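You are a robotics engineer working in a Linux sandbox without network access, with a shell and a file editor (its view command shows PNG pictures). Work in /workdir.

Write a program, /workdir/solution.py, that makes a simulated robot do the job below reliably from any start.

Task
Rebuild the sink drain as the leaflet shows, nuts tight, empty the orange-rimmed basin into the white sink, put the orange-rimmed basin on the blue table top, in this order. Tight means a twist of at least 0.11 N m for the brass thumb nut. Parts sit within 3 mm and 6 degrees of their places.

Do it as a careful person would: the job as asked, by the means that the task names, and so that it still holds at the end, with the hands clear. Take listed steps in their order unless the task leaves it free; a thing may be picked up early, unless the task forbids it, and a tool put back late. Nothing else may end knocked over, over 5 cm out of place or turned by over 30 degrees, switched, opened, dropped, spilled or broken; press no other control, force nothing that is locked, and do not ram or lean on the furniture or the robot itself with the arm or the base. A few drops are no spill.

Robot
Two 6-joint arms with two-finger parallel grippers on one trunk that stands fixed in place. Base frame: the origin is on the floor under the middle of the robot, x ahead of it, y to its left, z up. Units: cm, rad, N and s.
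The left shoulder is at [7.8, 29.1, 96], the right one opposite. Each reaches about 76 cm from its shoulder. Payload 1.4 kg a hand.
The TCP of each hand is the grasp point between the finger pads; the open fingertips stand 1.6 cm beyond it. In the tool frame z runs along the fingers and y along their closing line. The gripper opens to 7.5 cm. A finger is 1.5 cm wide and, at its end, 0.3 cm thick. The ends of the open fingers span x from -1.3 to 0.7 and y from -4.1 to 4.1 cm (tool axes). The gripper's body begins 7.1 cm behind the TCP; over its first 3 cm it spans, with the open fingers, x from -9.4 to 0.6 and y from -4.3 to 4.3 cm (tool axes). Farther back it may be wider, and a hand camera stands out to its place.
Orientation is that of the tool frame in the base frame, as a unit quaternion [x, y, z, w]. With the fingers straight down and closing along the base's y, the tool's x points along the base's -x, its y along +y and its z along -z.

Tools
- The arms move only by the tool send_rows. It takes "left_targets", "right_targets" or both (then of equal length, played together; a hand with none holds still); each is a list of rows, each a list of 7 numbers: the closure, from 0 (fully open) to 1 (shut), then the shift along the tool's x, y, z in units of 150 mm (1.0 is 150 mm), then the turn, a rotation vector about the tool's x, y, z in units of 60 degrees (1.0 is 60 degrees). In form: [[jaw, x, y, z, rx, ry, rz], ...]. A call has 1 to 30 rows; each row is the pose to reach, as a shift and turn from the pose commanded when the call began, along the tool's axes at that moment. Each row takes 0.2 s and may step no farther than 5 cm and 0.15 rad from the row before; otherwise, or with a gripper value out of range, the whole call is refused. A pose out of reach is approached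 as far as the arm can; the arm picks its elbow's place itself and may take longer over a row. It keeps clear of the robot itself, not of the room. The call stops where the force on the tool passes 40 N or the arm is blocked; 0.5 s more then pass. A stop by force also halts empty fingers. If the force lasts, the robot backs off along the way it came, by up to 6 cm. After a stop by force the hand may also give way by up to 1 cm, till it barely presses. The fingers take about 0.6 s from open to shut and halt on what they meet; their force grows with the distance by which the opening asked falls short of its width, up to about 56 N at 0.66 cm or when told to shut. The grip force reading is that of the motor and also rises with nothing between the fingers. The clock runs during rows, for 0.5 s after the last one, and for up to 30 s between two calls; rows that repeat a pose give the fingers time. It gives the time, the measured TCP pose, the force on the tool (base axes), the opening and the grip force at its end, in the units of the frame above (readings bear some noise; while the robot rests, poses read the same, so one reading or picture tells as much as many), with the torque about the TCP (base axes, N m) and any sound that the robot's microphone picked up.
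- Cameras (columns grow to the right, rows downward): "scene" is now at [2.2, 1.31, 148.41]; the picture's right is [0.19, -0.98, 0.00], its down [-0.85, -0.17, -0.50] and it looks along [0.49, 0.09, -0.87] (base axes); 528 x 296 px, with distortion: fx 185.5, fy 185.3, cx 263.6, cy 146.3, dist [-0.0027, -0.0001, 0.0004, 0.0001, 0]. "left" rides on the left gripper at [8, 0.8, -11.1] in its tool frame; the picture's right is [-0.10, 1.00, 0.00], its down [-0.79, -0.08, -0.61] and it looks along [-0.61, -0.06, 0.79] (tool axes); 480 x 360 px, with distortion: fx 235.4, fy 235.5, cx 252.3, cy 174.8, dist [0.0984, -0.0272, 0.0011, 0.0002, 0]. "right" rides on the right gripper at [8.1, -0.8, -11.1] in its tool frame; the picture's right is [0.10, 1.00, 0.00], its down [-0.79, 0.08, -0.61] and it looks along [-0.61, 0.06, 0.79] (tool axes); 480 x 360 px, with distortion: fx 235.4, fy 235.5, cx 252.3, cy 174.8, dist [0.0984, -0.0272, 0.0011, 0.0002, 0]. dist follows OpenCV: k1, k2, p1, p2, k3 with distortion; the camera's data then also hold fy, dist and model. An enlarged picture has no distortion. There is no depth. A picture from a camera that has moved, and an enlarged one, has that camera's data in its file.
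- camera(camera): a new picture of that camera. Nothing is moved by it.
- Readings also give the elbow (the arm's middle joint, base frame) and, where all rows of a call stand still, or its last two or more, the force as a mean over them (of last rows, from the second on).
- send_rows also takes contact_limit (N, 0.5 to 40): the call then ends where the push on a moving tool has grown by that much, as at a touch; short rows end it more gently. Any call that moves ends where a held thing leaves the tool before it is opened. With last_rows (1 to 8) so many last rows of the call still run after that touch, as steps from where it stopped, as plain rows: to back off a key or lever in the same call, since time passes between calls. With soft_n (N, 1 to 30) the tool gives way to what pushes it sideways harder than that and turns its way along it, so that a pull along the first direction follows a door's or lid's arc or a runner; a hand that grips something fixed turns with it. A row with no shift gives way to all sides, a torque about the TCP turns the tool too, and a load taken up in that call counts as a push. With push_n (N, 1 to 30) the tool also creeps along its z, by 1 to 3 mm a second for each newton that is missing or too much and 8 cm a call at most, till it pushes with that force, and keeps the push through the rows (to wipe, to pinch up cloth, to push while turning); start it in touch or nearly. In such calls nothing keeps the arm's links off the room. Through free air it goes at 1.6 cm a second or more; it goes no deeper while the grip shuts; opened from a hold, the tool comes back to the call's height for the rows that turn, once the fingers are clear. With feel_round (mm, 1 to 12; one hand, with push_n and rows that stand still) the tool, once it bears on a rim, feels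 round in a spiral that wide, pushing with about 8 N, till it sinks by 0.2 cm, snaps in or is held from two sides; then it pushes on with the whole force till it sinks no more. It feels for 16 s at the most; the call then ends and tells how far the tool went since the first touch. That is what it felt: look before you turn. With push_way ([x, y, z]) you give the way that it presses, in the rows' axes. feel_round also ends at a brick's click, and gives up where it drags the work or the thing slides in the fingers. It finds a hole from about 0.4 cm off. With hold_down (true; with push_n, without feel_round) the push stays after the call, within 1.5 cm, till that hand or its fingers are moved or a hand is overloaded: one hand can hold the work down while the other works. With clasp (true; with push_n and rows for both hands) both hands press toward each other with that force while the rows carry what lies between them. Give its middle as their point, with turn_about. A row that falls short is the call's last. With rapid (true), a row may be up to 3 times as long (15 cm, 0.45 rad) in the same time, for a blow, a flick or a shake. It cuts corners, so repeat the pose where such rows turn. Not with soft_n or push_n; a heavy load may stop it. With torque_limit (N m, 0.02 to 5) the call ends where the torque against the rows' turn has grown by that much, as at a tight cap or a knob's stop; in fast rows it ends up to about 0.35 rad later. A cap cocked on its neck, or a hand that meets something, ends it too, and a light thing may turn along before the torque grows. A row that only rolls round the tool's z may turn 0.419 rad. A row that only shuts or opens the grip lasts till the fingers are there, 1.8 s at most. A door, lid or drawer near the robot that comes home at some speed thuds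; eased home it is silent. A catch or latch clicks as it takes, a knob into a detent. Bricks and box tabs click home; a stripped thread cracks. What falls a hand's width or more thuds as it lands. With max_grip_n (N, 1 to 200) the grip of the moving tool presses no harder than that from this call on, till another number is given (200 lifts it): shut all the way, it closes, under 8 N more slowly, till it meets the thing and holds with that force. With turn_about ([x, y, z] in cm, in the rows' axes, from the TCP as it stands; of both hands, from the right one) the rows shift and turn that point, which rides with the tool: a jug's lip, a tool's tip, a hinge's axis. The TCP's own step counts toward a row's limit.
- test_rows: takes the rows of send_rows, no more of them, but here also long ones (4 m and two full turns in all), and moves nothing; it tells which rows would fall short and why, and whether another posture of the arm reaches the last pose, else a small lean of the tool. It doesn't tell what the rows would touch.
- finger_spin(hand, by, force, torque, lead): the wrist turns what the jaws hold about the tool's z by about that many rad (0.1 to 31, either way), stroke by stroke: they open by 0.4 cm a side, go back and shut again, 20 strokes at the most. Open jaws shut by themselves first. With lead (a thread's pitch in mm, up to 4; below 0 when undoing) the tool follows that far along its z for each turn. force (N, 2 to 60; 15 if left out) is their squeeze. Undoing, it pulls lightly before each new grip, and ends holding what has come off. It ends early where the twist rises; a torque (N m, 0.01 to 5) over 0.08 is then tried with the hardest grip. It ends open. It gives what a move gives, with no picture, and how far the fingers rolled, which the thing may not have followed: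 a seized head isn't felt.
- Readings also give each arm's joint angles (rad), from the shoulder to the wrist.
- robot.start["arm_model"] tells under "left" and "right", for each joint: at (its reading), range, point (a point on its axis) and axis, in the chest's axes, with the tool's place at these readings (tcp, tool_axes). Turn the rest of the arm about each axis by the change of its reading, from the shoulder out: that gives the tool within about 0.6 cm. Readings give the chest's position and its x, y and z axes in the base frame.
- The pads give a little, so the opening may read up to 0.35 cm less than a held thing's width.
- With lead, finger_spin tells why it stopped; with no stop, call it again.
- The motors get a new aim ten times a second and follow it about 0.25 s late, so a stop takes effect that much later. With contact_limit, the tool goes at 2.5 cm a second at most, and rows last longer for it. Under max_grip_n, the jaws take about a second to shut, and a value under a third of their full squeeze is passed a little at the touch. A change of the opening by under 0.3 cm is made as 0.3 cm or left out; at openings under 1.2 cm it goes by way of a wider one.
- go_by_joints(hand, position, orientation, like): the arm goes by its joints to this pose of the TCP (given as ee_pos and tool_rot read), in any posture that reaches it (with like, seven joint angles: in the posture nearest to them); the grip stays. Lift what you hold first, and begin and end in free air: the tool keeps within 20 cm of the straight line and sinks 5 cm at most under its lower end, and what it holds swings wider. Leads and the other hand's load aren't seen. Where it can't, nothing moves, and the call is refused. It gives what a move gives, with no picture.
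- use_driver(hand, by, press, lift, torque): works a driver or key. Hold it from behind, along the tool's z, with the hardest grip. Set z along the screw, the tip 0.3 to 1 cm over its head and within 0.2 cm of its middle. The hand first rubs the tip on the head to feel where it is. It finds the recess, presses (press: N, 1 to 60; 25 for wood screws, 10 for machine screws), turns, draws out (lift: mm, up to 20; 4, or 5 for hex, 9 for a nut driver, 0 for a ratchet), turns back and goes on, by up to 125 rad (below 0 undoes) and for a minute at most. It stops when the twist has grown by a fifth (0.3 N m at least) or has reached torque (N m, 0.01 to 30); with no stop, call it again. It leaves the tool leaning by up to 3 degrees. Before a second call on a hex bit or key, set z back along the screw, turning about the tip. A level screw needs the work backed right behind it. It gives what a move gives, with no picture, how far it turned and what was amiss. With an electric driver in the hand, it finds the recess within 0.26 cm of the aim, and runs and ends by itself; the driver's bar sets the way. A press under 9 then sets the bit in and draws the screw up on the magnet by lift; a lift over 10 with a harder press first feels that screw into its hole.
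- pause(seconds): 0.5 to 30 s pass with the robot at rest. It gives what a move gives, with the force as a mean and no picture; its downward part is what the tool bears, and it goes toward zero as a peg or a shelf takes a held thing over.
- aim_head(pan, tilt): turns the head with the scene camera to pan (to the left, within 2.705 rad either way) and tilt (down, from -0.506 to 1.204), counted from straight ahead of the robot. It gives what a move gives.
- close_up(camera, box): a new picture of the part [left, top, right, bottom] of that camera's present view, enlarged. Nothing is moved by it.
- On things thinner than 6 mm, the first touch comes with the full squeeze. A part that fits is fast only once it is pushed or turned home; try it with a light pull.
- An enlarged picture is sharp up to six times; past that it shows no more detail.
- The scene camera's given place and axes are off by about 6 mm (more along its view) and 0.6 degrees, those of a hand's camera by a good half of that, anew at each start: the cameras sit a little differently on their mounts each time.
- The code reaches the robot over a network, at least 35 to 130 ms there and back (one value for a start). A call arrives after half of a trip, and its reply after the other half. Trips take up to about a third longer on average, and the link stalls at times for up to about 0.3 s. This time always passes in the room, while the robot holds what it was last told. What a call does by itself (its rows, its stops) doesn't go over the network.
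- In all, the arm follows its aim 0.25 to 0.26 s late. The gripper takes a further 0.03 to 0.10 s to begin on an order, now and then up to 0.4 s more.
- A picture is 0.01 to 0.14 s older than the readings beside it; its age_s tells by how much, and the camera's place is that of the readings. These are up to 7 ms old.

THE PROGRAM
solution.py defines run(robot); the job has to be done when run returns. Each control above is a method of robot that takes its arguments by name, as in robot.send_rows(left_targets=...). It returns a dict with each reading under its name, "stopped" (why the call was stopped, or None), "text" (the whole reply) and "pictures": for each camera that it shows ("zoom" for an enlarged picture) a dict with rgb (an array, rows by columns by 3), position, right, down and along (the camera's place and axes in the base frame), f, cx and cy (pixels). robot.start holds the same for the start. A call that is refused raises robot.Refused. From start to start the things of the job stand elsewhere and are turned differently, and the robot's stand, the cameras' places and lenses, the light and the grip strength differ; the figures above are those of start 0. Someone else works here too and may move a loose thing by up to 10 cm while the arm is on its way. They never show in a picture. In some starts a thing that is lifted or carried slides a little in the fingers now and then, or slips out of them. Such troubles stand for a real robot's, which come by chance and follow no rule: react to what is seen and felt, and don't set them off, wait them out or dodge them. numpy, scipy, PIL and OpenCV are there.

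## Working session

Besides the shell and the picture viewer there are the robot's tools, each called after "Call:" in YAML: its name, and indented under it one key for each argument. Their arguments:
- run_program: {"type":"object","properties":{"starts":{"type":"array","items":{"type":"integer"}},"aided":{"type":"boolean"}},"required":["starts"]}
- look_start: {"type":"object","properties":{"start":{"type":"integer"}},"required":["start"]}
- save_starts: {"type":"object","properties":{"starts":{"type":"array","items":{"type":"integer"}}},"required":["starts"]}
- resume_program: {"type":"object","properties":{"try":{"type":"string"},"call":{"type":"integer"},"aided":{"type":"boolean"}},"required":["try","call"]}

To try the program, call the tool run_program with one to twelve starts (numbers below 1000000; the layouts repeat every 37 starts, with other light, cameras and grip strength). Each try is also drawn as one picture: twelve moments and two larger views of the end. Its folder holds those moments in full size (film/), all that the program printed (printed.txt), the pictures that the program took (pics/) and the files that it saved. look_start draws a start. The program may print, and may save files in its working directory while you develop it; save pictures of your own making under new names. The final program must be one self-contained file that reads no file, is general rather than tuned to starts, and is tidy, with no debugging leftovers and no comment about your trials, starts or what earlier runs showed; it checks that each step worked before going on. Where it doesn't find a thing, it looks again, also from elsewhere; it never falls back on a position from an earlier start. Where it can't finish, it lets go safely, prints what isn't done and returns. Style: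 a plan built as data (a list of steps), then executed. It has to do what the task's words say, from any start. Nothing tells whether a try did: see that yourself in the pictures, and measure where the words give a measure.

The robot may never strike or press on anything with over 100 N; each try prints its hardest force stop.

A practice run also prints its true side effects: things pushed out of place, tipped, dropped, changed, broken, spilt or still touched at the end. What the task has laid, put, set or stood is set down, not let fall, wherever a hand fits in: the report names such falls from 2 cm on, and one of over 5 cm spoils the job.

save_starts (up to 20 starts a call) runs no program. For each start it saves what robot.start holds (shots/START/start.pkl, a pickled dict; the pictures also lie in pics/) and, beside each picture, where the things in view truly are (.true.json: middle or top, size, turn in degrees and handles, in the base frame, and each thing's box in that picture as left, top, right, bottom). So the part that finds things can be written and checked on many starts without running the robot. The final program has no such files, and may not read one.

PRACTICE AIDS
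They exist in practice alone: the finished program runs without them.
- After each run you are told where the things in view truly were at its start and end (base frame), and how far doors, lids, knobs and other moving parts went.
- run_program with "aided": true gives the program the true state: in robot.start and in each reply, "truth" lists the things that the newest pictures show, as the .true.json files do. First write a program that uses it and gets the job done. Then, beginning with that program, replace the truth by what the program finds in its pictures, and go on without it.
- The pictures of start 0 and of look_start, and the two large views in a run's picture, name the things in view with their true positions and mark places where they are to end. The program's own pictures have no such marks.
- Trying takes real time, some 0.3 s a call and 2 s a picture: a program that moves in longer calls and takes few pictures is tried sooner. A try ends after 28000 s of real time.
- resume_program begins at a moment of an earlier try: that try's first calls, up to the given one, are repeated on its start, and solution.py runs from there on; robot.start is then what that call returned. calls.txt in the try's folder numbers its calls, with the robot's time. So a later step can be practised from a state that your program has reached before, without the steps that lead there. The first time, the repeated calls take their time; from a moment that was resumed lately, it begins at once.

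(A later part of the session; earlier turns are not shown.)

```bash
cd /workdir/dev && cat src/e_parts.py
```

```text
# ------------------------------------------------------------------ choosing grips

LEANS = np.r_[-0.35, -0.25, -0.15, np.arange(-0.05, 0.71, 0.05)]
TURNS = np.arange(-1.6, 1.61, 0.2)      # of the hand's heading, from the line of the arm
NEVER = 1000.0


def shown(hand, kind, pose, foot):
    """How far a part lies beyond what the chest hides from the hand's camera at a pose."""
    return past_chest(pose(hand.mount.p), foot) - PARTS[kind].radius


def strain(site, hand, kind, pose, foot):
    """How awkward it is to have the hand at this pose on a part; NEVER if it cannot be there."""
    room = hand.room(pose)
    if room > 0.02:
        room = min(room, hand.room(pose.shifted(UP * (PARTS[kind].height + 2.5))))
    if room <= 0.02:
        return NEVER
    gap = max(PARTS[kind].free_gap, PARTS[kind].grip_gap)
    clear = min(site.clearance(pose, gap, but=foot), site.wrist_clearance(hand, pose))
    if clear < -0.1:
        return NEVER
    eye = pose(hand.mount.p) + UP
    sight = foot + np.linspace(0.15, 0.8, 8)[:, None] * (eye - foot)
    turned = wrap(heading_of(pose) - hand.bearing(foot))
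    again = sum(ramp(abs(wrap(heading_of(pose) - heading_of(past))), 0.8, 0.0)
                for past in hand.failed if level_distance(past.p, foot) < 6.0)
    return float(1.5 * ramp(room, 0.25, 0.02) ** 2 + 2.0 * ramp(clear, 2.0, -0.1) ** 2 + 0.15 * turned ** 2 + again
                 + 0.6 * ramp(site.off_parts(sight, but=foot), 1.5, -0.5) + ramp(shown(hand, kind, pose, foot), 2.5, 1.5))


def at_studs(site, pose, gap):
    """How awkward it is to have the fingers so near to the drain's studs."""
    return 3.0 * ramp(site.bore_clearance(pose, gap)[1], 0.6, -0.2)


def holding(held, foot, heading):
    """The hand's pose that has a held part upright at a place."""
    R = swing(FINGERS_DOWN @ held.axis, UP) @ FINGERS_DOWN
    R = rot_z(heading - heading_of(Pose(R=R))) @ R
    return Pose(foot - R @ held.p, R)


def headings_at(hand, kind, held, foot, keyed):
    """The headings that a part may be set down with; the grate's holes must meet the studs."""
    if not (keyed and kind == "grate"):
        return hand.bearing(foot) + TURNS
    turned = wrap(np.pi / 2 - (holding(held, foot, 0.0) @ held).yaw - hand.bearing(foot), np.pi)
    return hand.bearing(foot) + np.array([turned, turned - np.copysign(np.pi, turned)])


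def way_in(site, hand, kind, held, target):
    """The best way to put a part in as it is held: its strain, the heading, and the height to let go at."""
    part, best = PARTS[kind], (NEVER, 0.0, 0.0)
    gap = part.grip_gap - 0.45 if part.hollow else 2.4 if kind == "ball" else part.free_gap
    level = holding(held, target, hand.bearing(target))
    drop = next((d for d in np.arange(0.1, part.drop + 0.01, 0.1)
                 if site.bore_clearance(level.shifted(UP * (part.seat + d)), gap)[0] > -0.05), None)
    if drop is None:
        return best
    drop = max(drop, 3.0) if kind == "ball" else drop
    for heading in headings_at(hand, kind, held, target, True):
        pose = holding(held, target + UP * (part.seat + drop), heading)
        cost = strain(site, hand, kind, pose, target) + 0.3 * drop
        if cost < best[0] and hand.room(pose.shifted(UP * (3.5 - part.seat - drop))) > 0.02:
            best = min(best, (cost + at_studs(site, pose, gap), heading, part.seat + drop))
    return best


def ball_holds(held):
    """A ball is the same at any lean of the fingers."""
    centre = held(BALL_RADIUS * UP)
    return [Pose(centre, hand_axes(0.0, lean).T) @ Pose(-BALL_RADIUS * UP) for lean in LEANS[4:]]


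def best_grip(site, hand, kind, place, target=None):
    """The best grip on a part, with which it can be put in if a target is given: its strain, heading and lean."""
    best = (NEVER, 0.0, 0.0)
    for lean in sorted(LEANS, key=lambda lean: abs(lean - 0.35)):
        awkward, onward = 4.0 * (lean - 0.35) ** 2, None
        for heading in hand.bearing(place.p) + TURNS:
            pose = place.with_yaw(0.0) @ grip_pose(kind, heading, lean)
            cost = awkward + strain(site, hand, kind, pose, place.p)
            if cost < best[0] and level_distance(place.p, site.drain) < 7.0:
                cost += at_studs(site, pose, PARTS[kind].free_gap)
            if cost < best[0] and target is not None and kind != "ball":
                if onward is None or kind == "grate":
                    onward = way_in(site, hand, kind, pose.inverse() @ place, target)[0]
                cost += onward
            best = min(best, (cost, heading, lean))
    return best


def best_hand(site, kind, place, target=None):
    """The hand that grips a part best, and that grip; None if neither can."""
    grips = [(best_grip(site, hand, kind, place, target), hand) for hand in site.hands.values()]
    grip, hand = min(grips, key=lambda choice: choice[0][0])
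    return (hand, grip) if grip[0] < NEVER else None


# ------------------------------------------------------------------ taking a part

def sight_part(hand, kind, place, spread):
    """The pose of a part that stands near a place, from the hand's camera; None if it is not there."""
    part = PARTS[kind]
    view = hand.look(drum(place.p, part.radius + 0.5 + 3 * spread, part.height))
    guess = place
    if spread > 0.5:
        places = grid(place.p[:2] - 10, place.p[:2] + 10, place.p[2], 0.2)
        foot, score = best_patch(places, patch_scores(view, kind, places) * (level_distance(places, place.p) < 3.5))
        guess = Pose(foot, place.R) if score > 0.4 else place
    fits = (fit(view, kind, guess, min(spread, most), tilt) for most, tilt in ((0.5, 0.03), (1.0, 0.03), (0.5, 0.2)))
    found = next((one for one in fits if one.good(0.45 if kind in ("ring", "ball") else 0.6)), None)
    if found is None:
        return None
    if kind != "grate":
        return found.pose
    holes = find_holes(view, found.pose)
    return None if holes is None else found.pose.with_yaw(holes)


def sight_held(hand, view):
    """Bring up to date how the part sits in the hand.  True if the picture shows it."""
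    still, slid = (fit(view, hand.load, view.tool @ hand.held, spread, 1e-3 if hand.load == "ball" else tilt)
                   for spread, tilt in ((0.08, 0.012), (0.5, 0.15)))
    found = slid if slid.support > still.support + 0.15 else still
    if found.good(0.4):
        holes = find_holes(view, found.pose) if hand.load == "grate" else None
        hand.held = view.tool.inverse() @ (found.pose if holes is None else found.pose.with_yaw(holes))
    return found.good(0.4)


def across(hand, point):
    """The direction in which the arm's first joint moves a point outward."""
    return hand.side * rot_z(hand.bearing(point))[:, 1]


def come_over(site, kind, index, target):
    """Choose a hand and a grip, and bring that hand over a loose part.  Gives them and the part's pose."""
    part, place = PARTS[kind], Pose(site.loose[index][1])
    for _ in range(3):
        choice = best_hand(site, kind, place, target) or best_hand(site, kind, place)
        if choice is None:
            raise Trouble("no hand can grip the %s" % kind)
        hand, (_, heading, lean) = choice
        hand.ask_gap(part.free_gap)
        pose = place.with_yaw(0.0) @ grip_pose(kind, heading, lean)
        pose = site.raised(hand, pose.shifted(across(hand, place.p)), place.p[2] + part.height + 3.2)
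        while shown(hand, kind, pose, place.p) < 2.5:
            pose = pose.shifted([0.4, 0.0, 0.2])
        site.travel(hand, pose)
        seen = sight_part(hand, kind, place, 1.0)
        if seen is None:
            raise Trouble("the %s is not where it was seen" % kind)
        site.loose[index] = (kind, seen.p)
        pose = seen.with_yaw(0.0) @ grip_pose(kind, heading, lean)
        cost = strain(site, hand, kind, pose, seen.p)
        if kind == "grate" and abs(wrap(seen.yaw - place.yaw, np.pi)) > 0.1 or cost >= NEVER:
            place = Pose(seen.p, rot_z(seen.yaw))
            continue
        return hand, heading, lean, seen
    raise Trouble("no grip on the %s was found" % kind)


def take(site, kind, index, target):
    """Grip a loose part and lift it.  Gives the hand that has it."""
    part = PARTS[kind]
    hand, heading, lean, place = come_over(site, kind, index, target)

    def grip():
        level = Pose(place.p) if place.tilt < 0.08 else place.with_yaw(0.0)
        return level @ grip_pose(kind, heading, lean)

    top = part.height - part.ends
    for height, slant in ((2.2, 0.6), (1.4, 0.35), (0.8, 0.15), (0.3, 0.0)):
        hand.creep(grip().shifted(UP * (top + height) + slant * across(hand, place.p)))
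        if height == 0.8 and shown(hand, kind, hand.goal, place.p) > 1.5:
            place = sight_part(hand, kind, place, 0.3)
            if place is None:
                raise Trouble("the %s is not where it was seen" % kind)
    for height in np.linspace(top + 0.3, 0.0, int(top / 0.8) + 2)[1:]:
        miss = hand.creep(grip().shifted(UP * height), gain=(0.5, 0.5, 0.3))
    if miss[2] < -0.4:
        raise Trouble("the fingers did not get down to the %s" % kind)
    hand.load, hand.held = kind, hand.pose().inverse() @ place
    hand.held.p[1] = -0.5 * part.height * hand.held.axis[1]
    hand.set_gap(part.grip_gap, max_grip_n=200)
    if not hand.holds():
        raise Trouble("the fingers missed the %s" % kind)
    del site.loose[index]
    hand.move(hand.goal.shifted(UP * 2.0), 4.0, rest=1)
    if not hand.holds():
        raise Trouble("the %s slipped out of the fingers" % kind)
    sight_held(hand, hand.look(drum(place.p + 1.6 * UP, part.radius + 1.2, part.height)))
    return hand


def free_ball(hand):
    """Open the fingers just enough for the ball, higher up if the cup's wall is in their way, and shut them behind it."""
    for _ in range(3):
        for gap in (1.95, 2.35, 1.2):
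            hand.set_gap(gap)
        if not hand.holds():
            return
        hand.creep(hand.goal.shifted(0.5 * UP))
    raise Trouble("the ball stays between the fingers")


def let_go(site, hand, height):
    """Free the part and draw the fingers up to a height."""
    if hand.load == "ball" and hand.goal(TIP)[2] < FLOOR_Z - 1.0:
        free_ball(hand)
    elif hand.load is not None:
        for gap in (1.95, 2.35) * (hand.load == "ball") + (PARTS[hand.load].free_gap,):
            hand.set_gap(gap)
    hand.load = None
    site.rise(hand, height)


def set_aside(site, hand, target=None):
    """Stand the held part on the sink's floor, where it can be gripped anew for putting it in."""
    kind, part = hand.load, PARTS[hand.load]
    choices = []
    for angle in np.radians([180, 150, 210, 120, 240, 90, 270, 65]):
        foot = site.drain + (FLANGE_RADIUS + 1.6 + part.radius) * rot_z(angle)[:, 0]
        body = drum(foot, part.radius, part.height)
        if min(site.off_furniture(body), site.off_parts(body) - 1.5) > 1.0:
            cost, heading = min((strain(site, hand, kind, holding(hand.held, foot, h), foot), h)
                                for h in headings_at(hand, kind, hand.held, foot, False))
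            if cost < NEVER:
                yaw = (holding(hand.held, foot, heading) @ hand.held).yaw
                onward = best_hand(site, kind, Pose(foot, rot_z(yaw)), target) if target is not None else None
                choices.append((cost + (20.0 if onward is None else onward[1][0]), heading, foot))
    if not choices:
        raise Trouble("there is no place to set the %s down" % kind)
    _, heading, foot = min(choices, key=lambda choice: choice[0])
    site.travel(hand, holding(hand.held, foot + 2.2 * UP + 0.6 * across(hand, foot), heading))
    sight_held(hand, hand.look(drum(foot + 2.2 * UP, part.radius + 1.8, part.height)))
    for height, slant, gain in ((1.4, 0.3, 0.5), (0.7, 0.1, 0.5), (0.25, 0.0, 0.3), (-0.15, 0.0, 0.0)):
        hand.creep(holding(hand.held, foot + height * UP + slant * across(hand, foot), heading), hand.held.p, gain)
    let_go(site, hand, FLOOR_Z + part.height + 3.0)
    site.loose.append((kind, foot))


# ------------------------------------------------------------------ putting a part in

def sight_drain(site, hand, view, drain):
    """Where the drain is for this picture, the arm's small errors being different in each posture."""
    solids = [] if hand.load is None else [
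        drum_solid(view.tool @ hand.held, PARTS[hand.load].radius + 0.1, PARTS[hand.load].height * (hand.load != "grate") + 0.4)]
    found = fit(view, "flange", Pose(drain), 0.3, 0.01, lambda points: ~hidden_by(solids, view.camera.p, points))
    return found.pose.p if found.good(0.5, 0.3) and norm(found.pose.p - site.drain) < 1.2 else drain


# where a part that is caught on its way in is tried next: shifts from its place, x along the hand's heading
ASIDES = np.vstack([np.zeros(3), circle(0.27, n=6)[[3, 0, 4, 1, 2, 5]], circle(0.5, n=8)[[4, 0, 6, 2, 5, 1, 3, 7]]])


def lower_to(hand, pose_at, height, last):
    """Lower the held part from one height to another.  Gives the height at which it is caught before that, or None."""
    kind = hand.load
    while height > last + 0.01:
        height = max(last, height - (0.5 if height > PARTS[kind].entry - 0.4 else 1.0))
        miss = hand.creep(pose_at(height), hand.held.p, (0.5, 0.5, 0.3))
        if not hand.holds():
            raise Trouble("the %s slipped out of the fingers" % kind)
        if miss[2] < -0.45:
            return height - miss[2] if height - miss[2] > last + 0.6 or kind == "nut" else None
    return None


def lower_in(site, hand, offset, heading, last):
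    """Bring the held part over its place and down to a height; where it is caught, lift it and try a little aside."""
    kind, part, drain, aside = hand.load, PARTS[hand.load], site.drain, ASIDES[0]

    def pose_at(height, slant=0.0):
        turned = min(headings_at(hand, kind, hand.held, drain, True), key=lambda h: abs(h - heading))
        foot = drain + offset + rot_z(heading) @ aside + height * UP + slant * across(hand, drain)
        return holding(hand.held, foot, turned if kind == "grate" else heading)

    start, seen = max(part.entry, STUD_TOP - 0.6), False
    site.travel(hand, pose_at(start + 3.0, 1.0))
    for height, slant in ((2.3, 0.75), (1.7, 0.55), (1.2, 0.35), (0.8, 0.18), (0.45, 0.0)):
        hand.creep(pose_at(start + height, slant), hand.held.p)
        if height in (1.7, 0.8):
            view = hand.look(np.vstack([drum(drain, 6.0, 0.0), drum(drain + offset + UP * (start + height), part.radius, part.height)]))
            seen |= sight_held(hand, view)
            drain = sight_drain(site, hand, view, drain)
    if not seen:
        raise Trouble("the %s is not seen in the fingers" % kind)
    caught = lower_to(hand, pose_at, start + 0.45, last)
    for aside in ASIDES[1:]:
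        if caught is None:
            break
        hand.move(pose_at(caught + 1.6), 4.0)
        for height in (1.0, 0.6, 0.25):
            hand.creep(pose_at(caught + height), hand.held.p)
        caught = lower_to(hand, pose_at, caught + 0.25, last)
    if caught is not None:
        site.rise(hand, pose_at(start + 2.0)(TIP)[2])
        raise Trouble("the %s does not go in" % kind)
    if kind == "ball":
        for gain in (0.6, 0.6, 0.0):
            hand.creep(pose_at(last), hand.held.p, (gain, gain, 0.0))


def in_sight(drain, steps, eye, points):
    """Which points the drain's steps do not hide."""
    seen = np.ones(len(points), bool)
    for radius, z in steps:
        share = (drain[2] + z - points[:, 2:]) / (eye[2] - points[:, 2:])
        seen &= (share[:, 0] <= 0) | (level_distance(points + share * (eye - points), drain) < radius - 0.05)
    return seen


def ball_in_cup(view, drain):
    """How far the ball lies from the drain's axis, by where the picture has its orange disc; None if nowhere."""
    middle = drain + (PARTS["ball"].seat + BALL_RADIUS) * UP
    places = grid(middle[:2] - 0.9, middle[:2] + 0.9, middle[2], 0.04).reshape(-1, 1, 3)
    out = BALL_RADIUS * circle(1.0, n=36) @ swing(UP, unit(view.camera.p - middle)).T
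    seen = in_sight(drain, BORE + [CUP_MOUTH], view.camera.p, (places + out).reshape(-1, 3)).reshape(len(places), -1)
    inner, outer = (ramp(hue(view.colours(view.pixels(places + share * out)))[0], -0.3, 0.5) for share in (0.82, 1.07))
    scores = ((inner - outer) * seen).sum(1) / np.maximum(seen.sum(1), 18)
    weights = np.clip(scores - 0.9 * scores.max(), 0, None)
    return weights @ places[:, 0] / weights.sum() - middle if scores.max() > 0.28 else None


def sight_in_drain(site, hand, kind, offset):
    """A part's pose from its seat, if the hand's camera shows it in or on the drain; else None."""
    part = PARTS[kind]
    view = hand.look(drum(site.drain, 7.0, 1.5))
    drain = sight_drain(site, hand, view, site.drain)
    seat = drain + offset + part.seat * UP

    def fitted(foot, spread, tilt):
        return fit(view, kind, Pose(foot), spread, tilt, lambda points: in_sight(drain, BORE, view.camera.p, points))

    if kind == "ball":
        off = ball_in_cup(view, drain)
        if off is not None:
            return Pose(off)
    else:
        found = fitted(seat, 0.2, 0.04)
        if found.good(0.6, 0.15):
            return found.pose.shifted(-seat)
    places = grid(drain[:2] - 13, drain[:2] + 13, FLOOR_Z, 0.2)
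    allowed = (level_distance(places, drain) < 7.5) & (level_distance(places, drain - offset) > 2.0)
    guesses = [seat + height * UP for height in np.linspace(0.6, part.entry - part.seat + 0.3, 3)]
    guesses.append(best_patch(places, patch_scores(view, kind, places) * allowed)[0])
    found = max((fitted(foot, 0.6, 0.25) for foot in guesses), key=lambda one: one.support * (one.seen > 0.3))
    return found.pose.shifted(-seat) if found.good() else None


def is_seated(kind, off):
    """Whether a pose from a part's seat is as near as a picture can tell."""
    return (off is not None and off.tilt < 0.09 and -0.25 - 0.5 * (kind == "nut") < off.p[2] < 0.65
            and level_distance(off.p, 0.0) < (1.0 if kind == "ball" else 0.5))


def look_into_drain(site, kind, offset):
    """A part's pose from its seat, seen from another side too if need be; None if it is not there."""
    seat, off = site.drain + offset + PARTS[kind].seat * UP, None
    if kind == "ball":
        return sight_in_drain(site, site.go_above(seat), kind, offset)
    hand = site.hands["left" if seat[1] > 0 else "right"]
    for way in ((0.0, 1.0, 23.0), (0.6 * hand.side, 0.95, 23.0)):
        if not is_seated(kind, off) and site.go_to_see(hand, seat, *way):
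            off = sight_in_drain(site, hand, kind, offset) or off
    return off


def seat_held(site, hand, offset, regrip):
    """Put the held part in and check how it sits, or set it aside for another grip."""
    kind, target = hand.load, site.drain + offset
    holds = ball_holds(hand.held) if kind == "ball" else [hand.held]
    (cost, heading, last), held = min(((way_in(site, hand, kind, h, target), h) for h in holds), key=lambda way: way[0])
    if cost >= NEVER or regrip:
        set_aside(site, hand, target)
        raise Trouble("the %s needs another grip" % kind)
    hand.held = held
    lower_in(site, hand, offset, heading, last)
    let_go(site, hand, FLOOR_Z + 6.0)
    if kind != "ball" and not is_seated(kind, sight_in_drain(site, hand, kind, offset)):
        raise Trouble("the %s is not seated" % kind)


def take_up(site, kind, offset, doubt):
    """Get a part into a hand, and give that hand; None if the part, being in doubt, is found to be seated."""
    site.survey()
    off = look_into_drain(site, kind, offset) if doubt and site.misses(kind) else None
    if is_seated(kind, off):
        return None
    if off is not None:
        site.loose.append((kind, site.drain + offset + PARTS[kind].seat * UP + off.p))
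    if not any(other == kind for other, _ in site.loose):
        site.search(kind)
    choices = [(level_distance(foot, site.drain), k) for k, (other, foot) in enumerate(site.loose) if other == kind]
    if not choices:
        raise Trouble("the %s was not found" % kind)
    return take(site, kind, min(choices)[1], site.drain + offset)


def put_in(site, kind, offset=MIDDLE, finish=None):
    """Fetch a part, seat it at an offset from the drain's middle, and finish the work on it; try again where that fails."""
    hand, tries = None, 0
    for one in site.hands.values():
        one.failed = []
    for failures in range(7):
        try:
            if hand is None:
                hand, tries = take_up(site, kind, offset, failures > 0), 0
            if hand is not None:
                tries += 1
                seat_held(site, hand, offset, tries > 2)
            if finish is not None:
                finish(site, offset)
            return site.fitted.append(kind)
        except Trouble:
            if failures == 6:
                raise
            hand = None
            for one in site.hands.values():
                one.failed.append(one.goal)
                if one.holds():
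                    hand = one
                else:
                    let_go(site, one, one.goal(TIP)[2] + 2.0 * (one.goal(TIP)[2] < 82))


# ------------------------------------------------------------------ centring the ball

def on_ball(drain, heading, aside, height=0.0):
    """The shut fingers' pose on the ball's top, swung about the bore's mouth so that their ends move aside."""
    top = PARTS["ball"].seat + 2 * BALL_RADIUS + 0.3
    pose = Pose(drain + top * UP + 0.1 * rot_z(heading)[:, 0], hand_axes(heading, 0.35)) @ Pose(-TIP)
    return pose.turned(turn(np.cross(aside, UP) / -top), drain).shifted(height * UP)


def roll_ball(site, off):
    """Roll the ball to the cup's middle under the fingers' ends, which must go twice as far."""
    drain, way = site.drain, -unit(off)
    begin, end = -way * min(norm(off), 0.55), way * min(max(norm(off), 2 * norm(off) - 0.55), 0.6)

    def cost(hand, heading):
        return (max(strain(site, hand, "ball", on_ball(drain, heading, aside, height), drain)
                    for aside, height in ((begin, 0.0), (end, 0.0), (begin, 5.0)))
                + at_studs(site, on_ball(drain, heading, begin), 0.0) + 0.01 * norm(hand.goal.p - drain))

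    hand, heading = min(((hand, heading) for hand in site.hands.values() for heading in hand.bearing(drain) + TURNS),
                        key=lambda choice: cost(*choice))
    if cost(hand, heading) >= NEVER:
        raise Trouble("no hand reaches the ball in the cup")
    hand.ask_gap(0.0)
    site.travel(hand, on_ball(drain, heading, begin, 7.6).shifted(0.8 * across(hand, drain)))
    for height, slant in ((6.8, 0.55), (6.0, 0.35), (5.0, 0.15), (4.0, 0), (3.0, 0), (2.0, 0), (1.2, 0), (0.55, 0)):
        hand.creep(on_ball(drain, heading, begin, height).shifted(slant * across(hand, drain)))
        if height == 6.0:
            drain = sight_drain(site, hand, hand.look(drum(drain, 6.0, 1.5)), drain)
    for aside in [begin] * 2 + list(np.linspace(begin, end, int(norm(end - begin) / 0.25) + 2)) + [end]:
        height = hand.pose()(TIP)[2] - on_ball(drain, heading, aside)(TIP)[2]
        hand.creep(on_ball(drain, heading, aside, max(height - 0.22, -0.6)), gain=(0.3, 0.3, 0.0))
    for lift in (0.3, 0.9):
        hand.creep(on_ball(drain, heading, end, height + lift), gain=(0.3, 0.3, 0.0))
    site.rise(hand, FLOOR_Z + 4.0)


def centre_ball(site, offset):
    """The ball rolls about in the cup as it lands: see where it lies, and roll it to the middle."""
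    for tries_left in range(5, -1, -1):
        off = look_into_drain(site, "ball", offset)
        if not is_seated("ball", off):
            raise Trouble("the ball is not seen in the cup")
        if norm(off.p) < (0.2 if tries_left > 1 else 0.27):
            return
        if tries_left:
            roll_ball(site, off.p)
    print("The ball lies in the cup, but %.0f mm off its middle." % (10 * norm(off.p)))


# ------------------------------------------------------------------ tightening a nut

PITCH = 0.08
NUT_GRIP = 26.0         # N; the fingers then slip on the nut long before its thread can strip
NUT_TORQUE = 0.2        # N m


def best_stroke(site, foot):
    """The hand, lean and headings of the widest clockwise stroke about a stud."""
    best = (0.0,)
    for hand in site.hands.values():
        for lean in (0.3, 0.22, 0.38, 0.14, 0.46):
            run = []
            for heading in hand.bearing(foot) + np.arange(1.4, -1.41, -0.1):
                pose = grip_pose("nut", heading, lean).shifted(foot)
                free = hand.room(pose) > 0.08 and site.clearance(pose, 3.2) > 1.2
                run = run + [heading] if free else []
                merit = 0.1 * len(run) - 2 * abs(lean - 0.3) + 0.3 * (hand.name == "left")
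                if len(run) > 5 and merit > best[0]:
                    best = (merit, hand, lean, run)
    if len(best) == 1:
        raise Trouble("no hand can turn the nut")
    return best[1:]


def run_down(hand, pose_at, headings):
    """Turn the nut between the fingers, stroke by stroke, till it twice resists the given torque."""
    turned, stops = 0.0, 0
    while stops < 2:
        if turned > 2 * np.pi * 12:
            raise Trouble("the nut does not get tight")
        poses = [pose_at(heading, -min(0.5, PITCH * turned / (2 * np.pi))) for heading in headings]
        hand.ask_gap(PARTS["nut"].free_gap)
        back = [pose for pose, heading in zip(poses, headings) if heading > heading_of(hand.goal)][::-1]
        hand.follow([hand.goal] + (back or poses[:1]), 12.0)
        hand.creep(poses[0])
        hand.ask_gap(0.0)
        whole = hand.follow(poses, 12.0, max_grip_n=NUT_GRIP, torque_limit=NUT_TORQUE)
        if not 1.3 < hand.gap < 2.0:
            raise Trouble("the nut is not between the fingers")
        turned += headings[0] - heading_of(hand.pose())
        stops = 0 if whole else stops + 1


def tighten(site, offset):
    """Bring a hand down over the nut on a stud, and turn it tight."""
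    part, drain = PARTS["nut"], site.drain
    hand, lean, headings = best_stroke(site, drain + offset - 0.3 * UP)
    middle = headings[len(headings) // 2]

    def pose_at(heading, height, slant=0.0):
        return grip_pose("nut", heading, lean).shifted(drain + offset + UP * (part.seat + height) + slant * across(hand, drain))

    hand.ask_gap(part.free_gap)
    site.travel(hand, pose_at(middle, 3.4, 0.8))
    for height, slant in ((2.5, 0.5), (1.8, 0.25), (1.2, 0.1), (0.6, 0.0), (0.0, 0.0)):
        miss = hand.creep(pose_at(middle, height, slant))
        if height == 1.8:
            drain = sight_drain(site, hand, hand.look(drum(drain, 6.0, 1.5)), drain)
    try:
        if miss[2] < -0.6:
            raise Trouble("the fingers did not get down to the nut")
        run_down(hand, pose_at, headings)
    finally:
        hand.set_gap(part.free_gap, max_grip_n=200)
        site.rise(hand, FLOOR_Z + 6.0)
```

```bash
cd /workdir/runs && awk '/===== .*ring/{f=1} f' 048_start44/lines.txt | cut -c1-210 | head -70
```

```text
[146 234s p33] ===== put in the seal ring
[149 242s p34] survey grate[55.4 34.2] sieve[45.2 28. ] funnel[48.1 18.7] ring[35.5 45.7] nut[25.7 28.8] nut[33.8 21.3] ring[36.5 44.6 74.4] y-80.0 t0
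[149 242s p34] > take  ring 3 [46.46 -3.95 67.  ]
[149 242s p34] < best_hand  ring P[35.51 45.7  74.  ] t0.00 [46.46 -3.95 67.  ] = (L (0.04 0.49 0.35))  ring[36.5 44.6 74.4] y-80.0 t0
      fit#42 p35 ring at [35.37 45.99 74.06] d [0.02 0.   0.06] tilt [ 0.6 -1. ] sup 0.93 seen 1.00 err 0.24
[151 248s p35] < sight_part L ring P[35.51 45.7  74.  ] t0.00 1.00 = P[35.37 45.99 74.06] t0.02  ring[36.5 44.6 74.4] y-80.0 t0
[152 249s p35] creep l tip [35.18 46.8  77.29] miss [-0.   -0.24 -0.23] F [-1. -1.  1.] gap 2.47  ring[36.5 44.6 74.4] y-80.0 t0
[153 250s p35] creep l tip [35.32 46.31 76.33] miss [-0.03  0.03 -0.07] F [-1. -0.  0.] gap 2.47  ring[36.5 44.6 74.4] y-80.0 t0
[154 251s p35] creep l tip [35.34 46.11 75.78] miss [ 0.05  0.06 -0.12] F [-1.  0.  1.] gap 2.47  ring[36.5 44.6 74.4] y-80.0 t0
      fit#43 p36 ring at [35.35 45.99 74.09] d [-0.01  0.01  0.04] tilt [ 0.9 -0.8] sup 0.70 seen 0.88 err 0.27
[155 251s p36] < sight_part L ring P[35.37 45.99 74.06] t0.02 0.30 = P[35.35 45.99 74.09] t0.02  ring[36.5 44.6 74.4] y-80.0 t0
[156 252s p36] creep l tip [35.34 46.02 75.33] miss [ 0.1   0.02 -0.14] F [-0. -0.  1.] gap 2.47  ring[36.5 44.6 74.4] y-80.0 t0
[157 253s p36] creep l tip [35.4  46.06 74.56] miss [ 0.05 -0.02 -0.11] F [-0. -0.  4.] gap 2.47  ring[36.5 44.6 74.4] y-80.0 t0
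[158 254s p36] set_gap l 4.30 -> 3.96 0N ring[36.9 44.4 74.4] y-92.0 t0
      fit#44 p37 ring at [35.38 45.89 75.45] d [ 0.02  0.04 -0.04] tilt [ 1.4 -1.3] sup 0.65 seen 0.78 err 0.27
      fit#45 p37 ring at [35.38 45.89 75.44] d [ 0.02  0.05 -0.04] tilt [ 1.4 -1.4] sup 0.63 seen 0.78 err 0.24
[160 255s p37] sight_held True p37 moved [-0.02  0.03  0.05] held [35.36 45.81 75.43] ax[ 1.3 -1.4] yaw 0.3 ring[36.5 44.4 75.7] y-92.0 t1
[160 255s p37] < take = L  ring[36.5 44.4 75.7] y-92.0 t1
[160 255s p37] > lower_in  L [0. 0. 0.] -0.90 -2.75
[163 264s p37] creep l tip [47.2  -3.44 70.6 ] miss [-0.26  0.03 -0.35] F [ 2. -2. -1.] gap 3.98 held [47.2  -3.41 70.1 ] ax[-0.5  0.3] ring[47.6 -4.3 70.2] y-171.0 t0
[164 265s p37] creep l tip [46.9  -3.51 69.84] miss [-0.09 -0.05 -0.19] F [-0. -1.  0.] gap 3.98 held [46.9  -3.48 69.34] ax[-0.5  0.1] ring[47.4 -4.4 69.5] y-171.0 t0
      fit#46 p38 ring at [46.79 -3.42 69.31] d [-0.01  0.01 -0.04] tilt [-0.4 -0.1] sup 0.85 seen 0.78 err 0.44
      fit#47 p38 ring at [46.79 -3.42 69.31] d [-0.    0.01 -0.04] tilt [-0.4 -0.1] sup 0.85 seen 0.78 err 0.42
[165 265s p38] sight_held True p38 moved [0.02 0.   0.04] held [46.89 -3.47 69.3 ] ax[-0.4 -0.1] yaw -79.2 ring[47.4 -4.4 69.5] y-171.0 t0
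      fit#48 p38 flange at [46.34 -4.08 66.97] d [-0.12 -0.13 -0.03] tilt [0. 0.] sup 0.97 seen 0.65 err 0.25
[165 265s p38] < sight_drain  L p38 [46.46 -3.95 67.  ] = [46.34 -4.08 66.97]  ring[47.4 -4.4 69.5] y-171.0 t0
[166 267s p38] creep l tip [46.62 -3.79 69.29] miss [-0.05 -0.07 -0.12] F [ 0. -0.  1.] gap 3.98 held [46.61 -3.75 68.74] ax[-0.3  0.1] ring[47.1 -4.7 69. ] y-171.0 t0
[167 267s p38] creep l tip [46.42 -3.99 68.8 ] miss [ 0.03  0.01 -0.03] F [-0. -1.  0.] gap 3.98 held [46.42 -3.95 68.25] ax[-0.4  0. ] ring[46.9 -4.9 68.5] y-171.0 t0
      fit#49 p39 ring at [46.33 -3.94 68.3 ] d [ 0.   -0.01 -0.  ] tilt [-0.4  0.1] sup 0.85 seen 0.78 err 0.56
      fit#50 p39 ring at [46.33 -3.94 68.29] d [ 0.   -0.01 -0.01] tilt [-0.4  0.2] sup 0.85 seen 0.78 err 0.57
[168 267s p39] sight_held True p39 moved [-0.   -0.    0.01] held [46.42 -3.96 68.25] ax[-0.4  0.1] yaw -79.4 ring[46.9 -4.9 68.5] y-171.0 t0
      fit#51 p39 flange at [46.34 -4.06 67.  ] d [0.01 0.02 0.03] tilt [0. 0.] sup 0.97 seen 0.66 err 0.36
[168 267s p39] < sight_drain  L p39 [46.34 -4.08 66.97] = [46.34 -4.06 67.  ]  ring[46.9 -4.9 68.5] y-171.0 t0
[169 268s p39] creep l tip [46.25 -4.02 68.35] miss [ 0.1  -0.08  0.1 ] F [-2.  2. -0.] gap 3.98 held [46.24 -3.98 67.8 ] ax[-0.2  0. ] ring[46.7 -4.9 68. ] y-171.0 t0
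[169 268s p39] > lower_to L f 0.90 -2.75
[170 269s p39] creep l tip [46.26 -4.12 67.91] miss [0.08 0.03 0.04] F [ 2. -1. -1.] gap 3.98 held [46.26 -4.09 67.36] ax[-0.2  0. ] ring[46.7 -5.  67.5] y-171.0 t0
[171 270s p39] creep l tip [46.26 -4.19 67.4 ] miss [0.08 0.1  0.05] F [-4.  2.  1.] gap 4.27 held [46.26 -4.16 66.85] ax[-0.3  0.2] ring[47.1 -4.9 64.9] y-178.0 t15
[171 270s p39] TROUBLE the ring slipped out of the fingers ring[47.1 -4.9 64.9] y-178.0 t15
[171 270s p39] > let_go  L 69.45
[172 272s p39] set_gap l 2.50 -> 2.47 0N ring[47.1 -4.9 64.9] y-178.0 t15
[173 273s p39] < let_go = None  ring[47.1 -4.9 64.9] y-178.0 t15
[173 273s p39] > let_go  R 96.40
[173 273s p39] < let_go = None  ring[47.1 -4.9 64.9] y-178.0 t15
[176 280s p40] survey grate[55.4 34.2] sieve[45.2 28. ] funnel[48.1 18.7] nut[25.7 28.7] nut[33.8 21.3] ring[47.1 -4.9 64.9] y-178.0 t15
      fit#52 p41 flange at [46.42 -3.89 66.97] d [-0.04  0.06 -0.03] tilt [-0.1 -0. ] sup 0.99 seen 0.87 err 0.20
[180 292s p41] < sight_drain  R p41 [46.46 -3.95 67.  ] = [46.42 -3.89 66.97]  ring[47.1 -4.9 64.9] y-178.0 t15
      fit#53 p41 ring at [46.56 -3.7  64.38] d [0.15 0.19 0.26] tilt [-0.5 -0.4] sup 0.26 seen 0.78 err 0.31
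      fit#54 p41 ring at [46.76 -3.62 64.65] d [ 0.34  0.27 -0.07] tilt [-12.4  -5.8] sup 0.73 seen 0.77 err 0.29
      fit#55 p41 ring at [46.74 -3.63 64.68] d [ 0.33  0.26 -1.17] tilt [-12.1  -5.6] sup 0.73 seen 0.77 err 0.31
      fit#56 p41 ring at [46.26 -3.82 65.83] d [-0.15  0.07 -1.14] tilt [ 4.6 -1.4] sup 0.46 seen 0.75 err 0.44
      fit#57 p41 ring at [53.   -2.56 67.  ] d [0. 0. 0.] tilt [0. 0.] sup 0.00 seen 0.00 err inf
[180 292s p41] < sight_in_drain  R ring [0. 0. 0.] = P[0.34 0.27 0.53] t0.24  ring[47.1 -4.9 64.9] y-178.0 t15
      fit#58 p42 flange at [46.44 -3.91 66.99] d [-0.02  0.04 -0.01] tilt [-0.1  0.1] sup 0.95 seen 0.89 err 0.18
[183 297s p42] < sight_drain  R p42 [46.46 -3.95 67.  ] = [46.44 -3.91 66.99]  ring[47.1 -4.9 64.9] y-178.0 t15
      fit#59 p42 ring at [46.65 -3.9  64.44] d [0.21 0.01 0.3 ] tilt [ 0.2 -0.3] sup 0.29 seen 0.77 err 0.30
      fit#60 p42 ring at [46.85 -3.71 64.65] d [ 0.41  0.2  -0.09] tilt [-10.7  -7.3] sup 0.62 seen 0.76 err 0.29
      fit#61 p42 ring at [46.31 -3.78 65.23] d [-0.12  0.13 -0.63] tilt [-10.9 -11.3] sup 0.75 seen 0.62 err 0.34
      fit#62 p42 ring at [46.01 -3.97 66.33] d [-0.42 -0.06 -0.66] tilt [7.6 2.5] sup 0.45 seen 0.97 err 0.37
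      fit#63 p42 ring at [46.05  3.34 67.  ] d [0. 0. 0.] tilt [0. 0.] sup 0.00 seen 0.00 err inf
[183 297s p42] < sight_in_drain  R ring [0. 0. 0.] = P[-0.12  0.13  1.09] t0.28  ring[47.1 -4.9 64.9] y-178.0 t15
[183 297s p42] > take  ring 5 [46.46 -3.95 67.  ]
[183 297s p42] < best_hand  ring P[46.33 -3.82 65.24] t0.00 [46.46 -3.95 67.  ] = (R (0.05 0.58 0.35)) (1.0s) ring[47.1 -4.9 64.9] y-178.0 t15
      fit#64 p43 ring at [47.05 -3.38 64.77] d [ 0.39  0.44 -0.47] tilt [-0.2 -1.6] sup 0.41 seen 1.00 err 0.41
      fit#65 p43 ring at [47.33 -3.22 64.36] d [ 0.68  0.61 -0.88] tilt [-3.2 -2.2] sup 0.47 seen 1.00 err 0.40
[185 301s p43] < sight_part R ring P[46.33 -3.82 65.24] t0.00 1.00 = P[47.33 -3.22 64.36] t0.07  ring[47.1 -4.9 64.9] y-178.0 t15
[186 303s p43] creep r tip [47.7  -3.76 67.48] miss [ 0.04  0.09 -0.13] F [-2. -1.  1.] gap 2.50  ring[47.1 -4.9 64.9] y-178.0 t15
[187 304s p43] creep r tip [47.65 -3.41 66.63] miss [-0.04 -0.04 -0.07] F [-1. -2.  0.] gap 2.50  ring[47.1 -4.9 64.9] y-178.0 t15
[188 305s p43] creep r tip [47.57 -3.27 66.11] miss [-0.07 -0.01 -0.15] F [-0. -0.  0.] gap 2.50  ring[47.1 -4.9 64.9] y-178.0 t15
      fit#66 p44 ring at [47.3  -3.08 64.38] d [-0.04  0.14  0.02] tilt [-5.1 -2.8] sup 0.29 seen 0.88 err 0.40
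      fit#67 p44 ring at [47.3  -3.08 64.38] d [-0.04  0.14  0.02] tilt [-5.1 -2.8] sup 0.29 seen 0.88 err 0.40
```

```bash
cd /workdir/runs && awk '/===== .*funnel/{f=1} f' 048_start47/lines.txt | grep -v "fit#" | cut -c1-230 | sed -n 12,60p
```

```text
[182 271s p43] set_gap l 5.30 -> 5.53 17N funnel[52.5 29.5 75.7] y30.0 t0
[184 273s p44] sight_held True p44 moved [-0.03  0.01 -0.07] held [51.72 29.54 75.44] ax[ 0.9 -0.4] yaw 0.2 funnel[52.1 29.6 76.9] y30.0 t1
[184 273s p44] < take = L (1.3s) funnel[52.1 29.6 76.9] y30.0 t1
[184 273s p44] > lower_in  L [0. 0. 0.] -0.82 -3.35
[186 277s p44] creep l tip [42.44  5.32 72.87] miss [-0.13 -0.16 -0.1 ] F [-3.  1.  2.] gap 5.53 held [42.2   5.59 69.85] ax[-0.4  0.1] funnel[42.4  5.7 71.3] y-16.0 t0
[187 278s p44] creep l tip [42.14  4.91 72.19] miss [ 0.05  0.1  -0.01] F [-2.  2.  1.] gap 5.53 held [41.9   5.17 69.16] ax[-0.2  0.2] funnel[42.2  5.5 70.7] y-16.0 t0
[188 278s p45] sight_held True p45 moved [-0.01 -0.01  0.03] held [41.9   5.16 69.14] ax[-0.3  0.3] yaw -45.8 funnel[42.2  5.4 70.7] y-16.0 t0
[188 278s p45] < sight_drain  L p45 [41.63  4.82 67.  ] = [41.57  4.74 66.9 ]  funnel[42.2  5.4 70.7] y-16.0 t0
[189 279s p45] creep l tip [42.05  4.72 71.7 ] miss [-0.04  0.07 -0.1 ] F [1. 1. 0.] gap 5.53 held [41.81  4.96 68.65] ax[-0.4  0.4] funnel[42.1  5.3 70.1] y-16.0 t0
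[190 280s p45] creep l tip [41.88  4.63 71.22] miss [ 0.03  0.02 -0.03] F [ 1. -0. -1.] gap 5.53 held [41.65  4.87 68.17] ax[-0.4  0.4] funnel[42.   5.2 69.6] y-16.0 t0
[191 280s p46] sight_held True p46 moved [ 0.  0. -0.] held [41.65  4.87 68.18] ax[-0.4  0.4] yaw -45.8 funnel[42.   5.2 69.6] y-16.0 t0
[191 280s p46] < sight_drain  L p46 [41.57  4.74 66.9 ] = [41.59  4.78 66.95]  funnel[42.   5.2 69.6] y-16.0 t0
[192 281s p46] creep l tip [41.85  4.59 70.96] miss [-0.02 -0.05 -0.06] F [ 0. -0.  0.] gap 5.53 held [41.61  4.84 67.91] ax[-0.3  0.2] funnel[41.9  5.1 69.4] y-16.0 t0
[192 281s p46] > lower_to L f 0.90 -3.35
[193 282s p46] creep l tip [41.75  4.58 70.37] miss [ 0.08 -0.05  0.02] F [0. 1. 1.] gap 5.53 held [41.51  4.83 67.33] ax[-0.2  0.2] funnel[41.8  5.1 68.8] y-16.0 t0
[194 283s p46] creep l tip [41.96  4.65 69.84] miss [-0.12 -0.12  0.05] F [-2.  2.  0.] gap 5.53 held [41.71  4.9  66.8 ] ax[-0.2  0.2] funnel[41.9  5.  68.3] y-16.0 t0
[195 284s p46] creep l tip [41.79  4.55 69.4 ] miss [ 0.05 -0.02 -0.01] F [-0. -0.  0.] gap 5.53 held [41.54  4.81 66.36] ax[-0.   0.1] funnel[41.9  5.1 67.8] y-16.0 t0
[196 285s p46] creep l tip [41.74  4.58 68.84] miss [ 0.1  -0.05  0.05] F [-0.  0.  1.] gap 5.53 held [41.49  4.84 65.8 ] ax[-0.   0.1] funnel[41.8  5.1 67.3] y-16.0 t0
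[197 286s p46] creep l tip [41.76  4.46 67.84] miss [0.09 0.07 0.05] F [1. 0. 0.] gap 5.53 held [41.5   4.71 64.8 ] ax[-0.   0.1] funnel[41.9  5.  66.3] y-16.0 t0
[198 287s p46] creep l tip [41.9   4.53 66.84] miss [-0.05  0.    0.05] F [0. 1. 1.] gap 5.53 held [41.64  4.78 63.8 ] ax[-0.   0.1] funnel[41.9  5.  65.3] y-16.0 t0
[199 288s p46] creep l tip [41.94  4.51 66.64] miss [-0.09  0.02 -0.  ] F [-1. -0.  2.] gap 5.53 held [41.68  4.76 63.6 ] ax[-0.   0.1] funnel[42.   4.9 65.1] y-16.0 t0
[199 288s p46] < lower_to = None  funnel[42.   4.9 65.1] y-16.0 t0
[199 288s p46] < lower_in = None  funnel[42.   4.9 65.1] y-16.0 t0
[199 288s p46] > let_go  L 73.00
[200 294s p46] set_gap l 6.60 -> 5.60 0N funnel[41.9  4.9 64. ] y-17.0 t0
[201 296s p46]   >> send_rows stopped in row 7 (left hand): the force on the tool passed its limit at 40 N (the readings are from after the stop); the commanded pose is now the measured one
[201 296s p46] < let_go = None  funnel[41.9  4.9 64. ] y-17.0 t0
[202 296s p47] < sight_drain  L p47 [41.63  4.82 67.  ] = [41.59  4.89 67.1 ]  funnel[41.9  4.9 64. ] y-17.0 t0
[202 296s p47] < sight_in_drain  L funnel [0. 0. 0.] = P[ 0.05 -0.14  0.2 ] t0.01  funnel[41.9  4.9 64. ] y-17.0 t0
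[202 296s p47] CHECK 7 call 202
[202 296s p47] ===== put in the hair sieve
[203 298s p47]   >> send_rows stopped in row 5 (left hand): the force on the tool passed its limit at 43 N (the readings are from after the stop); the commanded pose is now the measured one
[204 299s p47]   >> send_rows stopped in row 5 (left hand): the force on the tool passed its limit at 44 N (the readings are from after the stop); the commanded pose is now the measured one
[205 300s p47]   >> send_rows stopped in row 5 (left hand): the force on the tool passed its limit at 43 N (the readings are from after the stop); the commanded pose is now the measured one
[205 300s p47] TROUBLE the left arm did not get where it should sieve[36.3 53.8 74.7] y-77.0 t0
[205 300s p47] > let_go  L 68.79
[206 301s p47] < let_go = None  sieve[36.3 53.8 74.7] y-77.0 t0
[206 301s p47] > let_go  R 96.40
[206 301s p47] < let_go = None  sieve[36.3 53.8 74.7] y-77.0 t0
[207 303s p47]   >> send_rows stopped in row 3 (left hand): the force on the tool passed its limit at 44 N (the readings are from after the stop); the commanded pose is now the measured one
[208 304s p47]   >> send_rows stopped in row 5 (left hand): the force on the tool passed its limit at 45 N (the readings are from after the stop); the commanded pose is now the measured one
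[209 306s p47]   >> send_rows stopped in row 4 (left hand): the force on the tool passed its limit at 42 N (the readings are from after the stop); the commanded pose is now the measured one
[209 306s p47] TROUBLE the left arm did not get where it should sieve[36.3 53.8 74.7] y-77.0 t0
[209 306s p47] > let_go  L 68.80
[210 306s p47] < let_go = None  sieve[36.3 53.8 74.7] y-77.0 t0
[210 306s p47] > let_go  R 96.40
[210 306s p47] < let_go = None  sieve[36.3 53.8 74.7] y-77.0 t0
[211 308s p47]   >> send_rows stopped in row 4 (left hand): the force on the tool passed its limit at 46 N (the readings are from after the stop); the commanded pose is now the measured one
[212 309s p47]   >> send_rows stopped in row 4 (left hand): the force on the tool passed its limit at 43 N (the readings are from after the stop); the commanded pose is now the measured one
```

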